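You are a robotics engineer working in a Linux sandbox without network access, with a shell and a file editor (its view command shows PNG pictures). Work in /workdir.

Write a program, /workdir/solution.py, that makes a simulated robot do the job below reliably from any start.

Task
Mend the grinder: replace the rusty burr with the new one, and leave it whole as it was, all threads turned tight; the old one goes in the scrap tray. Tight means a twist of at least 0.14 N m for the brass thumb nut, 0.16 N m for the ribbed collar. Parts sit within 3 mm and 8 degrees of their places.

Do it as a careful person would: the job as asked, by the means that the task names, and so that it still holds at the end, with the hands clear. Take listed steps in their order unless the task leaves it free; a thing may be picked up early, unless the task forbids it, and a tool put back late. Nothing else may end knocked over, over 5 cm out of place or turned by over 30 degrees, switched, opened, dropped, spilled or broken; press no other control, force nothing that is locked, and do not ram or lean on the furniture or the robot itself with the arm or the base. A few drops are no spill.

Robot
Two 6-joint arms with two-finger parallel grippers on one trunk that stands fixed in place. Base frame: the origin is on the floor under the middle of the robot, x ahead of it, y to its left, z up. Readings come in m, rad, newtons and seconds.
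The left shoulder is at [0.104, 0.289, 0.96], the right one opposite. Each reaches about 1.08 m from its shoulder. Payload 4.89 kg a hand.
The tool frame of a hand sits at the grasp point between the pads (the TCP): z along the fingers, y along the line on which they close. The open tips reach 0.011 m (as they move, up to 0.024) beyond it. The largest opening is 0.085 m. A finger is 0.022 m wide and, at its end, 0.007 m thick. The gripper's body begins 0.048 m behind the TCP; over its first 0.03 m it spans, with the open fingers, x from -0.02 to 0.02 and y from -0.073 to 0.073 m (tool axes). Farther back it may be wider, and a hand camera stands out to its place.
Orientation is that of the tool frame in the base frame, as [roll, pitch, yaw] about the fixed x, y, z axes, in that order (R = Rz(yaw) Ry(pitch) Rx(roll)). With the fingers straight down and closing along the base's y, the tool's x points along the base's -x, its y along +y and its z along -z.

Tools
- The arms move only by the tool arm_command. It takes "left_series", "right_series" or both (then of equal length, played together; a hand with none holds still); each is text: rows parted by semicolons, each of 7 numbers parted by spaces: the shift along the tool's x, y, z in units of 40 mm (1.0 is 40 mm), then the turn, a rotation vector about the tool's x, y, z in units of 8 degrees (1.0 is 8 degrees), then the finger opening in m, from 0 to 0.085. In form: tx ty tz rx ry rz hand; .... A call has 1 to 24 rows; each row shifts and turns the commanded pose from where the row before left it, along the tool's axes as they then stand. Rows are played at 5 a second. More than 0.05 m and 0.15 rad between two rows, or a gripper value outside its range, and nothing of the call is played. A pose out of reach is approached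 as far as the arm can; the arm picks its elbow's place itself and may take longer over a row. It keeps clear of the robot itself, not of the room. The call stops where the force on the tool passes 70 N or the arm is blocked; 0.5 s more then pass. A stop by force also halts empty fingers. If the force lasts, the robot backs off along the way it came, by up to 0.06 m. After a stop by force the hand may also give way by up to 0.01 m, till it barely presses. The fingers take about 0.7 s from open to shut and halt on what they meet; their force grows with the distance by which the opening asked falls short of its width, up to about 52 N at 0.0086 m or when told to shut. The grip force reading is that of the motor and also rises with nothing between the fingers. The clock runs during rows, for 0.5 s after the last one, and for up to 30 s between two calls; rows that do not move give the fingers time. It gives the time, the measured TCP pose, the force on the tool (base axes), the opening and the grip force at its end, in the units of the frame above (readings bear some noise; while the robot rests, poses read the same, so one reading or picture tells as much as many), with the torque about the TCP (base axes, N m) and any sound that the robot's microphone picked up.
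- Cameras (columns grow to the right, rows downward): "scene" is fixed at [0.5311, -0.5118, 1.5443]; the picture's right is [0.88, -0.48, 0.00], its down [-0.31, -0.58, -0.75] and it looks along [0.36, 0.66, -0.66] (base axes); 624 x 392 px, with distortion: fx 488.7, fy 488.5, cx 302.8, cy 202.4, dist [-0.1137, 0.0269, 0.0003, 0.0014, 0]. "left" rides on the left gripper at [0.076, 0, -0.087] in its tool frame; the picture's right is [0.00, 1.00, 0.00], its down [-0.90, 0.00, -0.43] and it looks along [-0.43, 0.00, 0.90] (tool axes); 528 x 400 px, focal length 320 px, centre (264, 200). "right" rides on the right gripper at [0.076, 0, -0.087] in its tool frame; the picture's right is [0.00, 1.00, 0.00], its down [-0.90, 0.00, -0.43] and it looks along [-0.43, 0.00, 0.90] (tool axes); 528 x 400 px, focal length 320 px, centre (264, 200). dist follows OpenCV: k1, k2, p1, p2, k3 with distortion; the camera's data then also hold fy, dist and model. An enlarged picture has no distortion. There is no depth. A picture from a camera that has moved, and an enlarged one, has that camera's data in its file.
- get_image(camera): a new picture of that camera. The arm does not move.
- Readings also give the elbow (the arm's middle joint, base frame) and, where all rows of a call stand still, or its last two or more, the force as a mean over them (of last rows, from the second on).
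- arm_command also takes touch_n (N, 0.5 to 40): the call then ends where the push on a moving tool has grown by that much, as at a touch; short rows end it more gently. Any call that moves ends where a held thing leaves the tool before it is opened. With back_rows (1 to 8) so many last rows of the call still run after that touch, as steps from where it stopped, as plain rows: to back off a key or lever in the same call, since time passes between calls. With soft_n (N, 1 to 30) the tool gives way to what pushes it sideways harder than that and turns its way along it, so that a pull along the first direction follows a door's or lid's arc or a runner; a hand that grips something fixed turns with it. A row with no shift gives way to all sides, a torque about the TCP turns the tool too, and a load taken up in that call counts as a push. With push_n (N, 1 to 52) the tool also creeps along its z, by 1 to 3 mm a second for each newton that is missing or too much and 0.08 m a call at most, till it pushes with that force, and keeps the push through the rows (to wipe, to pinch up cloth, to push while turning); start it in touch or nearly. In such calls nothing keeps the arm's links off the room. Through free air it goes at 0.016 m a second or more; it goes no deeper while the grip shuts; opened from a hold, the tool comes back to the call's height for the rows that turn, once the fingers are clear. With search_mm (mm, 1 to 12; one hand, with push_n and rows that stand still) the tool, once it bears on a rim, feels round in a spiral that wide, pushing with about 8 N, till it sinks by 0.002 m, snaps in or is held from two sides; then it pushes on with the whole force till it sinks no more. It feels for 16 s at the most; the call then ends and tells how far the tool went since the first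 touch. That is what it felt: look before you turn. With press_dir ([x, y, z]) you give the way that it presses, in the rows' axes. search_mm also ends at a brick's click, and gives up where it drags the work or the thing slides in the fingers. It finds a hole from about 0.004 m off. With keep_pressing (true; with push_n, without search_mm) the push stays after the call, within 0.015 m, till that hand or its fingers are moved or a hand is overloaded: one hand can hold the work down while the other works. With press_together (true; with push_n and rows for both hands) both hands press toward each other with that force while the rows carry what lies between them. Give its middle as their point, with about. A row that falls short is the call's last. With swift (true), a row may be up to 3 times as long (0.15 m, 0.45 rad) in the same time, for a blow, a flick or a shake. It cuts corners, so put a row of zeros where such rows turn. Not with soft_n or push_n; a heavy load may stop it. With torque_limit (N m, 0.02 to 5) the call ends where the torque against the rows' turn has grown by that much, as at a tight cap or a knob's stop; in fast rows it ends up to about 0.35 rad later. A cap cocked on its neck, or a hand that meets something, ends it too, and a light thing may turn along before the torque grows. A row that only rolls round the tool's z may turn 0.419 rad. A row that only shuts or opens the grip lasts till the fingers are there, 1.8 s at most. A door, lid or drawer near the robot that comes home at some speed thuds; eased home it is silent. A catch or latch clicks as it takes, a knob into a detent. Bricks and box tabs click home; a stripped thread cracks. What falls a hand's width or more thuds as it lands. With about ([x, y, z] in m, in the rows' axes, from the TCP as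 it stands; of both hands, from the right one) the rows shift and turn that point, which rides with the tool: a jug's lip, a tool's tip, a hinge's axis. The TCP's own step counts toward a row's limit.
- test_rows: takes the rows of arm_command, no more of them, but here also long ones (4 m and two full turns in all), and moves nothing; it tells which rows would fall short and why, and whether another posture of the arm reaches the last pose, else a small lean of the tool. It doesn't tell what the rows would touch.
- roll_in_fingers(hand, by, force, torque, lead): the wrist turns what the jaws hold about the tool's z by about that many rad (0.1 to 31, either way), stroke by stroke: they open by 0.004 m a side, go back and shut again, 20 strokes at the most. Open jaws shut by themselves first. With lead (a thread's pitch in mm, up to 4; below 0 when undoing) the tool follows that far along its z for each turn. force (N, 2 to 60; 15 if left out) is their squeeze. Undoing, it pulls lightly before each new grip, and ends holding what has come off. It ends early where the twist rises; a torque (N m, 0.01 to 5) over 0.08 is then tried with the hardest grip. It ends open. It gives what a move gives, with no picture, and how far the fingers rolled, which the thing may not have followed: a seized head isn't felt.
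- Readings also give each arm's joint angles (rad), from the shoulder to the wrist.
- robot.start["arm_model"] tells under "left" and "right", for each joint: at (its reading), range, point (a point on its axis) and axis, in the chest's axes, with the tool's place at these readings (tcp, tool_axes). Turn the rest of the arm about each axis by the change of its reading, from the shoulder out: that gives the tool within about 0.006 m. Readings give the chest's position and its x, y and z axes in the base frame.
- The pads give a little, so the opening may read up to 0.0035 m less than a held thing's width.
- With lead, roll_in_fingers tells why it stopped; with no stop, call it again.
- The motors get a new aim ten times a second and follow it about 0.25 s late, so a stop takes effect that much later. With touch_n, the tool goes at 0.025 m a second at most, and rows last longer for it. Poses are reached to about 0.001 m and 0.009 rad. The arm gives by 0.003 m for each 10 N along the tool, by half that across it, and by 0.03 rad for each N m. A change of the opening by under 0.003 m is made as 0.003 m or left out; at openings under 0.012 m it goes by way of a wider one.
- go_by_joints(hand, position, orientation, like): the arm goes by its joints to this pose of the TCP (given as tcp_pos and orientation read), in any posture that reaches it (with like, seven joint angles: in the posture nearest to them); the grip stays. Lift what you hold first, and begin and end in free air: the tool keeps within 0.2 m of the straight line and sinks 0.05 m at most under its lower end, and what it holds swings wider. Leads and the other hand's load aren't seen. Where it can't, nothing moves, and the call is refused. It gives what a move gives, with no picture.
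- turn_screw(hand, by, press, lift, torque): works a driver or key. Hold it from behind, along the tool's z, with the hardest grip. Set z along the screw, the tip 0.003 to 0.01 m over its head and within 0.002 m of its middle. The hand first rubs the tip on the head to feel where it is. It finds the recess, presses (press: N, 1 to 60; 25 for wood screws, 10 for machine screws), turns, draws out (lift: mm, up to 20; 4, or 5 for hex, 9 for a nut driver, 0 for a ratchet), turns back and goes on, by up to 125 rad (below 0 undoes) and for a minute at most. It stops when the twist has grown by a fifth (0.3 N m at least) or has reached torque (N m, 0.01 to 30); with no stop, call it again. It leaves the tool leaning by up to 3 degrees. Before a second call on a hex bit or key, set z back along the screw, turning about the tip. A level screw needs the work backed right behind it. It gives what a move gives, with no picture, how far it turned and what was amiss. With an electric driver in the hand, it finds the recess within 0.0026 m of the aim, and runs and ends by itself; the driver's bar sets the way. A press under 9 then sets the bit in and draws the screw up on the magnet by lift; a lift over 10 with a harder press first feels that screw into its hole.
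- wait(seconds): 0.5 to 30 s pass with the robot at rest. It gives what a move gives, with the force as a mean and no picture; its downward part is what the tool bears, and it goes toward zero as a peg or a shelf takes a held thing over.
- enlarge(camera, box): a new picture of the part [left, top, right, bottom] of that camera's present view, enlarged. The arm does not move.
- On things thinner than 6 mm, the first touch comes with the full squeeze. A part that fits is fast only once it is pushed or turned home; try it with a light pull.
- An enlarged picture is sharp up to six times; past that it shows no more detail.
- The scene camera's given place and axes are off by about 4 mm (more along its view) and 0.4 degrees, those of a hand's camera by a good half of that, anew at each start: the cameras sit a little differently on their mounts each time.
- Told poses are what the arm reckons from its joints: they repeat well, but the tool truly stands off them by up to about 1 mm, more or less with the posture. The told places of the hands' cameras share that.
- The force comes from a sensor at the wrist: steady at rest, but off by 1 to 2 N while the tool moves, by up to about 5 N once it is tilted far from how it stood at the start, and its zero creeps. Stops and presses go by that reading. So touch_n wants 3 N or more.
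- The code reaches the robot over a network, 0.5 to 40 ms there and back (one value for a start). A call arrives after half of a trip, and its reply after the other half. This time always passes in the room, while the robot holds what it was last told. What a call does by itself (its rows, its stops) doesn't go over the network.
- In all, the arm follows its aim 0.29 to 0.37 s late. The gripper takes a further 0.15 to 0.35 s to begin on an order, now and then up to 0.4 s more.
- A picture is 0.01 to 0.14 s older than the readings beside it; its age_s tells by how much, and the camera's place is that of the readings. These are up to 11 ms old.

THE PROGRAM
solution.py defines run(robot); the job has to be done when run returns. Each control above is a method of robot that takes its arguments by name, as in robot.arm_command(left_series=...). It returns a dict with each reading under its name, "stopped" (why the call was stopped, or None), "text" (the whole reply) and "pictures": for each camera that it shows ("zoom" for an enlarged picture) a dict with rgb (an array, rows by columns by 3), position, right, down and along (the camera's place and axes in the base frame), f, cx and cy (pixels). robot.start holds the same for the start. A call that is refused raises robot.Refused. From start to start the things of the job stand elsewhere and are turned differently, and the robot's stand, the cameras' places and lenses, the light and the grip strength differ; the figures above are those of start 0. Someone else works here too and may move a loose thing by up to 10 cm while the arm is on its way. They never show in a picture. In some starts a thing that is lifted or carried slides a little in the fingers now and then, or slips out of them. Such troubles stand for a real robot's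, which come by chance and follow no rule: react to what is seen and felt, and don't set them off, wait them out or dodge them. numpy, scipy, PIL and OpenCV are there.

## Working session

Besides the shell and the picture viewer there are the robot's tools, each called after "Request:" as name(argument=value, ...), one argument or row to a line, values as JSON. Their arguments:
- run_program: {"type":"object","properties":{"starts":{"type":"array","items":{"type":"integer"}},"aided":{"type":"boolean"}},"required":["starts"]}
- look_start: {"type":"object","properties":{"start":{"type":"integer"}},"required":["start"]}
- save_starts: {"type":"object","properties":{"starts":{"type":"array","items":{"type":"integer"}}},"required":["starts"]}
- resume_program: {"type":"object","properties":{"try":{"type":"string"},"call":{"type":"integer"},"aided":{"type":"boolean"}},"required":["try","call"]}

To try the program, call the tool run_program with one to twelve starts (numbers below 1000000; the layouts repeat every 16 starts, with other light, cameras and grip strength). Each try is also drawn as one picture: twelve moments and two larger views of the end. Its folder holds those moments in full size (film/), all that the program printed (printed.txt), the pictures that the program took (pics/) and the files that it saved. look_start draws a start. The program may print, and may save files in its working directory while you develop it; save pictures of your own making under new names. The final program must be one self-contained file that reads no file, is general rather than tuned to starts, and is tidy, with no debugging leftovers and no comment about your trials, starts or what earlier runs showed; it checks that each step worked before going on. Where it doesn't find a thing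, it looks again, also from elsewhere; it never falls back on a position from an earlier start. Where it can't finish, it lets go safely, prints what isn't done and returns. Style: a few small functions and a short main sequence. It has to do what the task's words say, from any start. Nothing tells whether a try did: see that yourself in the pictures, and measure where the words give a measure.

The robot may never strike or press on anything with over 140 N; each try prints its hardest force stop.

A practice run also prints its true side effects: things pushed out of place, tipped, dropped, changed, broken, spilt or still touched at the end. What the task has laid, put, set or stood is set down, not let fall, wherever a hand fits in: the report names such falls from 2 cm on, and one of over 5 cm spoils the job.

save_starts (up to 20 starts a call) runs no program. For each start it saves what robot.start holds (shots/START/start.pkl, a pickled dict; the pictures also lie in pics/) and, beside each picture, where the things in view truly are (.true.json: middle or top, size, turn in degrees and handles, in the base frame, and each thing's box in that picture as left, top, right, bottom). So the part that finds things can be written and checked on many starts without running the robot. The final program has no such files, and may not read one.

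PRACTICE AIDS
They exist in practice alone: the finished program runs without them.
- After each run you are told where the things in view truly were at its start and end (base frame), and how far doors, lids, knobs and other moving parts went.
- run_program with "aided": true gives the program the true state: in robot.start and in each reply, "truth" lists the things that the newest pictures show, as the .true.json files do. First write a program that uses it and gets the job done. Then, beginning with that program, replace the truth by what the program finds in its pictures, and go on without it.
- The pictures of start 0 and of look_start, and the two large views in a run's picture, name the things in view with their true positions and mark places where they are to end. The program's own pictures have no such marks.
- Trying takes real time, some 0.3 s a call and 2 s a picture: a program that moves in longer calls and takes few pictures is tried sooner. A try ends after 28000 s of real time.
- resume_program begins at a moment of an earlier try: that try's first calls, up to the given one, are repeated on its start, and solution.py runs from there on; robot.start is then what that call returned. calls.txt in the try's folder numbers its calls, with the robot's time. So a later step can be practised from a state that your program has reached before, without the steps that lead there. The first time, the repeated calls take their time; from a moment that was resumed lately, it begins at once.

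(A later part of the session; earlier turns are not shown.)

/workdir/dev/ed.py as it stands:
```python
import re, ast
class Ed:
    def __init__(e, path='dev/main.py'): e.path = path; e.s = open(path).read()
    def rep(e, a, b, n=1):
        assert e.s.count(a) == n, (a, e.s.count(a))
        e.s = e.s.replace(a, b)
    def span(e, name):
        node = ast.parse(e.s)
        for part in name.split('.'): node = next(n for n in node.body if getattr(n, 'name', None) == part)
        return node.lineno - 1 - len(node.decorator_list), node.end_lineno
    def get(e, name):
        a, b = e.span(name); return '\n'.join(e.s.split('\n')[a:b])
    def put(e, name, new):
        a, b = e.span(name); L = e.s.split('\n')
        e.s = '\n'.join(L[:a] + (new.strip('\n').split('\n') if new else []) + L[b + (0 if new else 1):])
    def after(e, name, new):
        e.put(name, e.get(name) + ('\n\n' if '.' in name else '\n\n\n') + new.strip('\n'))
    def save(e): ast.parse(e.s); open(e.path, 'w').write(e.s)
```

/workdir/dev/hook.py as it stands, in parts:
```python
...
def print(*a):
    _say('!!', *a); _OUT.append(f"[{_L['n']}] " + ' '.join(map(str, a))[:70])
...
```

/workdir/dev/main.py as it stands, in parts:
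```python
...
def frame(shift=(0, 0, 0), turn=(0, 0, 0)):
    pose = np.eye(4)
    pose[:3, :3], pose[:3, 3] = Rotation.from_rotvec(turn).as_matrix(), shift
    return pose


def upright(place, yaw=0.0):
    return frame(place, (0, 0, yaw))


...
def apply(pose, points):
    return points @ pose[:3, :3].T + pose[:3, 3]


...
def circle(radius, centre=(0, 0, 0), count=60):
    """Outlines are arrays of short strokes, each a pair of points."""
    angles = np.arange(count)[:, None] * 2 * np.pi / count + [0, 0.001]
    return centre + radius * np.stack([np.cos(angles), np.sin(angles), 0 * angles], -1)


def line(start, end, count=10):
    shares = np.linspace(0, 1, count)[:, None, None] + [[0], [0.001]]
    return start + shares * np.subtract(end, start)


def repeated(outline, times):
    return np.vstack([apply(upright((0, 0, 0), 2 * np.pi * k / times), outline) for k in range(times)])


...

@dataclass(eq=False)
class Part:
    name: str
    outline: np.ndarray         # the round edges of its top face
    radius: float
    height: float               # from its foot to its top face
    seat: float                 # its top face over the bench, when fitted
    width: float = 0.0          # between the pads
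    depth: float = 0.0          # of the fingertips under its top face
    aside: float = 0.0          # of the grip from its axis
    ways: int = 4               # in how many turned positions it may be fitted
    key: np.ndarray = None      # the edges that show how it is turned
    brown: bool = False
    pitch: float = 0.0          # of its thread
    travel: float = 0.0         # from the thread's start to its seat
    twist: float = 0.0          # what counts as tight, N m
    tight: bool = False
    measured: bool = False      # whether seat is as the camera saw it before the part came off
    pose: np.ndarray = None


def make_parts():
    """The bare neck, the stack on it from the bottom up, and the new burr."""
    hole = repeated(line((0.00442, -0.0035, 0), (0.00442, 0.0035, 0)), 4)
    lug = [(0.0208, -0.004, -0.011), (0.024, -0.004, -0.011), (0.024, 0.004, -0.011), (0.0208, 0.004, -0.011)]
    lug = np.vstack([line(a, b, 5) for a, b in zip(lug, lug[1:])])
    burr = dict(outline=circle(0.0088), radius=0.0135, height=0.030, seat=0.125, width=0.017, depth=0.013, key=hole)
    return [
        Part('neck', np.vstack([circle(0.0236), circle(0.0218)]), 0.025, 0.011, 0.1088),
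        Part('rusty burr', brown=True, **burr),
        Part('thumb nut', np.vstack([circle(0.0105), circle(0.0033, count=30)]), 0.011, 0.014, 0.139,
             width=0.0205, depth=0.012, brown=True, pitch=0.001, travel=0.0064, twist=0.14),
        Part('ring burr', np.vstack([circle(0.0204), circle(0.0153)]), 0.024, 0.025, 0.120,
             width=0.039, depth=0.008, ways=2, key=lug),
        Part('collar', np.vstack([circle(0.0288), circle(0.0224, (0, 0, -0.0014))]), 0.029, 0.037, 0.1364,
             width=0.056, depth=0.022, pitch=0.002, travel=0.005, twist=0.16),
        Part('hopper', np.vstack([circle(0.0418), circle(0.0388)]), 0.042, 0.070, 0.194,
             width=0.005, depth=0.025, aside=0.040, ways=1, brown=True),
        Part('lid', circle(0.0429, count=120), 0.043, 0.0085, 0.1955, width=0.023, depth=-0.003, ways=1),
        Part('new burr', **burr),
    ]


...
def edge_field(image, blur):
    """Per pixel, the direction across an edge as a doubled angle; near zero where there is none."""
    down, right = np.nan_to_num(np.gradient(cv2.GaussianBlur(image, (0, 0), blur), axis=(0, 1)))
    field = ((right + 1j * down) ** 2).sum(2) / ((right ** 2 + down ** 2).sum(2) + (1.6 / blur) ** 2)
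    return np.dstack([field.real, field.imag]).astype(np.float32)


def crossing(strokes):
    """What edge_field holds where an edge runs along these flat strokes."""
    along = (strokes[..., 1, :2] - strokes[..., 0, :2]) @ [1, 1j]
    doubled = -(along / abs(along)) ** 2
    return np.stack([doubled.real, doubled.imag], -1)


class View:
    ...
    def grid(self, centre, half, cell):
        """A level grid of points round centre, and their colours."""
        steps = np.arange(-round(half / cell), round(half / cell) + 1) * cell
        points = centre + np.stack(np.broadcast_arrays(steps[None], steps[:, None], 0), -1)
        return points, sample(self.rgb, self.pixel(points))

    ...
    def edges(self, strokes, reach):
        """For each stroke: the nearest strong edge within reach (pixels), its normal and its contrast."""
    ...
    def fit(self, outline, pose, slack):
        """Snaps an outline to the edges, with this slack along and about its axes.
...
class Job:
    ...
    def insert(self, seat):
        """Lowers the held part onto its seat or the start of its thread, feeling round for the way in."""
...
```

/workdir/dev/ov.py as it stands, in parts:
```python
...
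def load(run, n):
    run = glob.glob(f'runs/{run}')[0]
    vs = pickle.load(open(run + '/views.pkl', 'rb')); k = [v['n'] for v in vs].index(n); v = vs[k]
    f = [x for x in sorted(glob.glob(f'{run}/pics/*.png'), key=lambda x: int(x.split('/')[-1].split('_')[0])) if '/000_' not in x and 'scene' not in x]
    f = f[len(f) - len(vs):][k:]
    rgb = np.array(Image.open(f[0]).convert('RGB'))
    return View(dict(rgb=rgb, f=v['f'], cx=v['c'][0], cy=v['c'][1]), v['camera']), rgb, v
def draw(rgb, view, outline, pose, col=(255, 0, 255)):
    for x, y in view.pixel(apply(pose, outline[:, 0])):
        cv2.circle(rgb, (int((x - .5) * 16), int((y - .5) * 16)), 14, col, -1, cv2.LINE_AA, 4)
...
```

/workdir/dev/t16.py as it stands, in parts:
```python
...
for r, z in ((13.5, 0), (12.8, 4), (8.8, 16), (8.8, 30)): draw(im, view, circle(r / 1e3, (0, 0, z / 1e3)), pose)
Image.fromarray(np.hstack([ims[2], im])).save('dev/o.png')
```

```bash
cd /workdir; cat > dev/t17.py <<'EOF'
import sys, glob, pickle; sys.path.insert(0, 'dev')
from main import *
from ov import load
from PIL import Image
ims = [cv2.resize(load(sys.argv[1], int(n))[1], (396, 300), interpolation=cv2.INTER_AREA) for n in sys.argv[2:]]
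for im, n in zip(ims, sys.argv[2:]): cv2.putText(im, n, (5, 20), 0, 0.7, (255, 255, 255), 2)
while len(ims) % 4: ims.append(0 * ims[0])
Image.fromarray(np.vstack([np.hstack(ims[k:k + 4]) for k in range(0, len(ims), 4)])).save('dev/o.png')
EOF
python3 -c "
import pickle
print([(v['n'],v['by'][:4]) for v in pickle.load(open('runs/032_start49/views.pkl','rb')) if v['n']>75])"; python3 dev/t17.py 032_start49 83 84 85 88 $(python3 -c "
import pickle
v=[v['n'] for v in pickle.load(open('runs/032_start49/views.pkl','rb'))][-10:]; print(*v[:4],*v[6:])")
```

```text
[(83, 'over'), (84, '_run'), (85, '_run'), (86, '_run'), (87, '_run'), (88, '_run'), (90, 'over'), (91, '_run'), (92, '_run'), (93, '_run'), (94, '_run'), (95, '_run'), (97, 'over'), (99, 'over'), (102, '_run'), (104, '_run'), (108, '_run'), (110, '_run'), (114, '_run'), (116, '_run'), (120, '_run'), (122, '_run'), (126, '_run'), (128, '_run')]
```

View /workdir/dev/o.png

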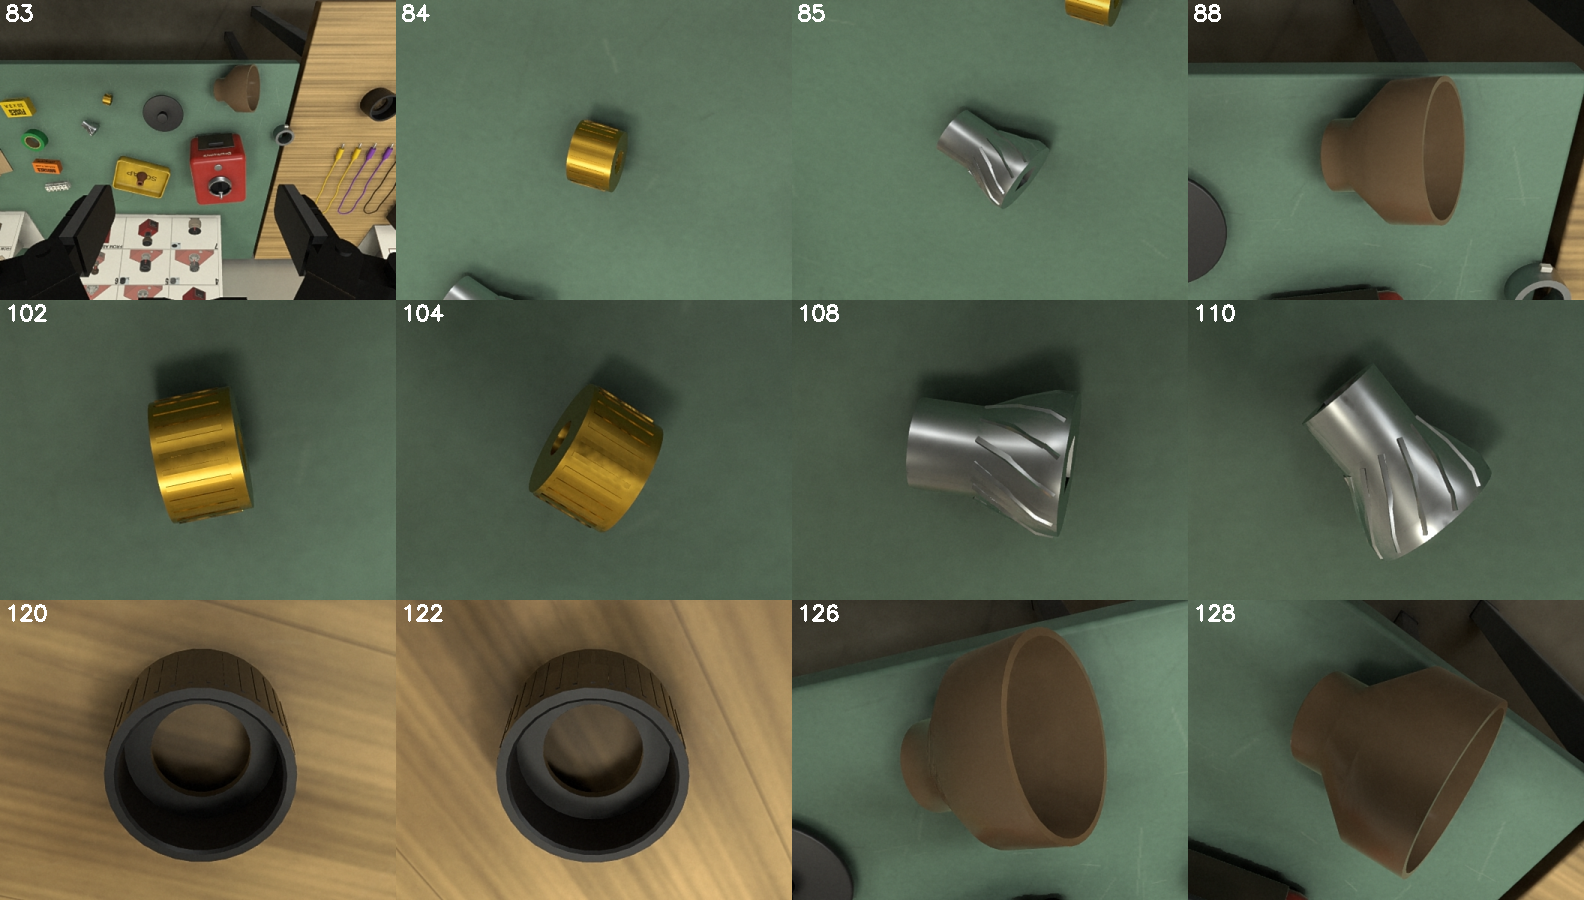

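```bash
cd /workdir; python3 - <<'EOF'
import sys; sys.path.insert(0, 'dev')
from ed import Ed
e = Ed()
e.put('Part', '''
@dataclass(eq=False)
class Part:
    name: str
    outline: np.ndarray         # the round edges of its top face
    underside: np.ndarray       # those of its foot
    profile: np.ndarray         # radius and height of its side, from the top face down
    seat: float                 # its top face over the bench, when fitted
    width: float = 0.0          # between the pads
    depth: float = 0.0          # of the fingertips under its top face
    aside: float = 0.0          # of the grip from its axis
    ways: int = 4               # in how many turned positions it may be fitted
    key: np.ndarray = None      # the edges that show how it is turned
    brown: bool = False
    pitch: float = 0.0          # of its thread
    travel: float = 0.0         # from the thread's start to its seat
    twist: float = 0.0          # what counts as tight, N m
    tight: bool = False
    measured: bool = False      # whether seat is as the camera saw it before the part came off
    pose: np.ndarray = None

    def __post_init__(self):
        self.radius, self.height = abs(self.profile).max(0)
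        self.middle = np.array([0, 0, -self.height / 2])
        self.size = np.hypot(self.radius, self.height / 2)

    def silhouette(self, eye):
        """The edges that show from a point in the part's frame."""
        x, y, z = eye
        strokes = [self.outline, self.underside]
        for (r0, z0), (r1, z1) in zip(self.profile, self.profile[1:]):
            grazing = (r0 - (z - z0) * (r1 - r0) / (z0 - z1)) / max(np.hypot(x, y), 1e-6)
            for turn in np.arccos(grazing) * np.array([1, -1]) if abs(grazing) < 1 else ():
                side = line((r0, 0, z0), (r1, 0, z1), int(12 * (z0 - z1) / self.radius) + 2)
                strokes.append(apply(upright((0, 0, 0), np.arctan2(y, x) + turn), side))
        strokes = np.vstack(strokes)
        rays = strokes[:, :1] + np.linspace(0.003, 2 * self.size, 16)[:, None] * eye / norm(eye)
        solid = np.interp(-rays[..., 2], -self.profile[:, 1], self.profile[:, 0], left=0, right=0)
        return strokes[np.all(norm(rays[..., :2], axis=2) > solid - 0.0005, axis=1)]
''')
e.put('make_parts', '''
def shape(top, foot, *profile):
    """A round part's edges and profile, from radii and depths in mm."""
    profile = np.array(profile) * (0.001, -0.001)
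    return [np.vstack([circle(0.001 * radius, (0, 0, level), 60 if radius > 5 else 30) for radius in radii])
            for radii, level in ((top, 0), (foot, profile[-1, 1]))] + [profile]


def make_parts():
    """The bare neck, the stack on it from the bottom up, and the new burr."""
    hole = repeated(line((0.00442, -0.0035, 0), (0.00442, 0.0035, 0)), 4)
    corners = [(0.0208, -0.004, -0.011), (0.024, -0.004, -0.011), (0.024, 0.004, -0.011), (0.0208, 0.004, -0.011)]
    lug = np.vstack([line(a, b, 5) for a, b in zip(corners, corners[1:])])
    cone = shape([8.8], [13.5], (8.8, 0), (8.8, 13), (13.2, 25), (13.5, 30))
    burr = dict(seat=0.125, width=0.017, depth=0.013, key=hole)
    parts = [
        Part('neck', *shape([23.6, 21.8], [25], (25, 0), (25, 11)), 0.1088),
        Part('rusty burr', *cone, brown=True, **burr),
        Part('thumb nut', *shape([10.5, 3.3], [10.5, 4.4], (10.5, 0), (10.5, 14)), 0.139,
             width=0.0205, depth=0.012, brown=True, pitch=0.001, travel=0.0064, twist=0.14),
        Part('ring burr', *shape([20.4, 15.3], [20.4, 15.3], (20.4, 0), (20.4, 25)), 0.120,
             width=0.039, depth=0.008, ways=2, key=lug),
        Part('collar', *shape([28.8, 22.4], [28.8, 25.9], (28.8, 0), (28.8, 37)), 0.1364,
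             width=0.056, depth=0.022, pitch=0.002, travel=0.005, twist=0.16),
        Part('hopper', *shape([41.8, 38.8], [20.5], (41.8, 0), (41.8, 28), (21, 56), (20.5, 70)), 0.194,
             width=0.005, depth=0.025, aside=0.040, ways=1, brown=True),
        Part('lid', *shape([42.9], [42.9], (42.9, 0), (42.9, 8.5)), 0.1955, width=0.023, depth=-0.003, ways=1),
        Part('new burr', *cone, **burr),
    ]
    parts[4].outline[60:, :, 2] = -0.0014
    return parts
''')
e.after('crossing', '''
def match(field, strokes):
    """Per pixel of an edge_field, how well flat strokes laid round it (in pixels) agree with the edges."""
    half = int(abs(strokes[..., :2]).max()) + 2
    kernel = np.zeros((2 * half + 1, 2 * half + 1, 2), np.float32)
    columns, rows = np.round(strokes[:, 0, :2].T).astype(int) + half
    np.add.at(kernel, (rows, columns), crossing(strokes) / len(strokes))
    return sum(cv2.filter2D(field[..., k], -1, kernel[..., k], borderType=cv2.BORDER_CONSTANT) for k in (0, 1))
''')
e.put('View.search', '''
    def search(self, outline, centre, spread, cell=None):
        """The likely places of a level, round outline within spread of centre, the best first."""
        cell = cell or np.clip(spread / 40, 0.0003, 0.0008)
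        points, colours = self.grid(centre, spread + abs(outline[..., :2]).max() + 4 * cell, cell)
        score = match(edge_field(colours, 0.8), outline / cell)
        peaks = (score == cv2.dilate(score, np.ones((9, 9)))) & (score > 0.3)
        return points[peaks][np.argsort(-score[peaks])[:30]]
''')
e.after('View.shows', '''
    def snap(self, part, pose):
        """As fit, for a whole part that lies anyhow."""
        for _ in range(3):
            outline = part.silhouette(apply(inv(pose), self.camera[:3, 3]))
            pose, share = self.fit(outline, pose, (0.005, 0.005, 0.005, 0.1, 0.1, 0))
        return pose, share

    def tumbled(self, part, centre):
        """As fit, for a part that has its middle near centre and may be any way up."""
        cell, eye = part.size / 25, self.camera[:3, 3]
        points, colours = self.grid(centre, 1.8 * part.size, cell)
        field, options = edge_field(colours, 1.0), []
        for k, level in enumerate(np.linspace(1, -1, 400)):
            pose = upright(centre, 2.4 * k) @ frame(turn=(0, np.arccos(level), 0)) @ frame(-part.middle)
            rays = apply(pose, part.silhouette(apply(inv(pose), eye))) - eye
            score = match(field, (eye - centre + rays * (centre - eye)[2] / rays[..., 2:]) / cell)
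            options.append((score.max(), frame(points.reshape(-1, 3)[score.argmax()] - centre) @ pose))
        best = sorted(options, key=lambda option: -option[0])[:6]
        return max((self.snap(part, pose) for _, pose in best), key=lambda fit: fit[1])
''')
e.save()
EOF
cat > dev/t18.py <<'EOF'
import sys, glob, pickle, time; sys.path.insert(0, 'dev')
from main import *
from ov import load, draw
from PIL import Image
np.set_printoptions(precision=1, suppress=True)
N = {'thumb nut': 'brass thumb nut', 'collar': 'ribbed collar', 'hopper': 'bean hopper', 'lid': 'hopper lid'}
parts = {p.name: p for p in make_parts()}; ims = []
for name, ns in (('thumb nut', (84, 91, 102, 104)), ('new burr', (85, 92, 108, 110)), ('collar', (87, 94, 120, 122)), ('hopper', (88, 95, 126, 128))):
    for n in ns:
        view, rgb, v = load('032_start49', n); p = parts[name]; rgb = rgb.copy()
        t = [t for t in v['truth'] if t['name'] == N.get(name, name)]
        t0 = time.time(); pose, share = view.tumbled(p, v['at'][:3, 3] + (0.003, -0.002, 0.003))
        print(name, n, 'share %.2f tilt %.0f axis %.0f' % (share, np.degrees(np.arccos(pose[2, 2].clip(-1, 1))), np.degrees(np.arctan2(pose[1, 2], pose[0, 2]))), (apply(pose, p.middle) - v['at'][:3, 3]) * 1e3, '%.1fs' % (time.time() - t0))
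        draw(rgb, view, p.silhouette(apply(inv(pose), view.camera[:3, 3])), pose); ims.append(cv2.resize(rgb, (396, 300), interpolation=cv2.INTER_AREA))
Image.fromarray(np.vstack([np.hstack(ims[k:k + 4]) for k in range(0, len(ims), 4)])).save('dev/o.png')
EOF
python3 dev/t18.py
```

```text
thumb nut 84 share 0.36 tilt 164 axis -155 [ 2.4 -0.9 -5.8] 1.2s
thumb nut 91 share 0.00 tilt 0 axis 0 [-19.7 -24.7   3. ] 0.9s
thumb nut 102 share 0.70 tilt 87 axis -111 [-5.4  2.   1. ] 1.0s
thumb nut 104 share 0.64 tilt 82 axis 82 [-2.5  3.9 -5.6] 1.1s
new burr 85 share 0.41 tilt 89 axis -133 [-2.  -0.2  0.5] 0.9s
new burr 92 share 0.00 tilt 0 axis 0 [-33.3 -38.3   3. ] 1.1s
new burr 108 share 0.63 tilt 95 axis -128 [ 0.2 -0.5 -0.2] 0.9s
new burr 110 share 0.60 tilt 105 axis -126 [1.  0.5 0.1] 1.0s
collar 87 share 0.31 tilt 95 axis 66 [ 0.4 -1.2  2.5] 1.1s
collar 94 share 0.00 tilt 0 axis 0 [-58.6 -63.6   3. ] 1.0s
collar 120 share 0.64 tilt 178 axis 15 [-0.3  0.8  3.6] 0.9s
collar 122 share 0.45 tilt 155 axis 50 [5.  5.7 3. ] 1.1s
hopper 88 share 0.30 tilt 17 axis -119 [-8.4  7.1  2.7] 0.9s
hopper 95 share 0.00 tilt 0 axis 0 [ -95.1 -100.1    3. ] 0.9s
hopper 126 share 0.41 tilt 15 axis 102 [-10.7   4.2   3.3] 0.9s
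hopper 128 share 0.34 tilt 60 axis -152 [9.5 6.4 4.1] 1.2s
```

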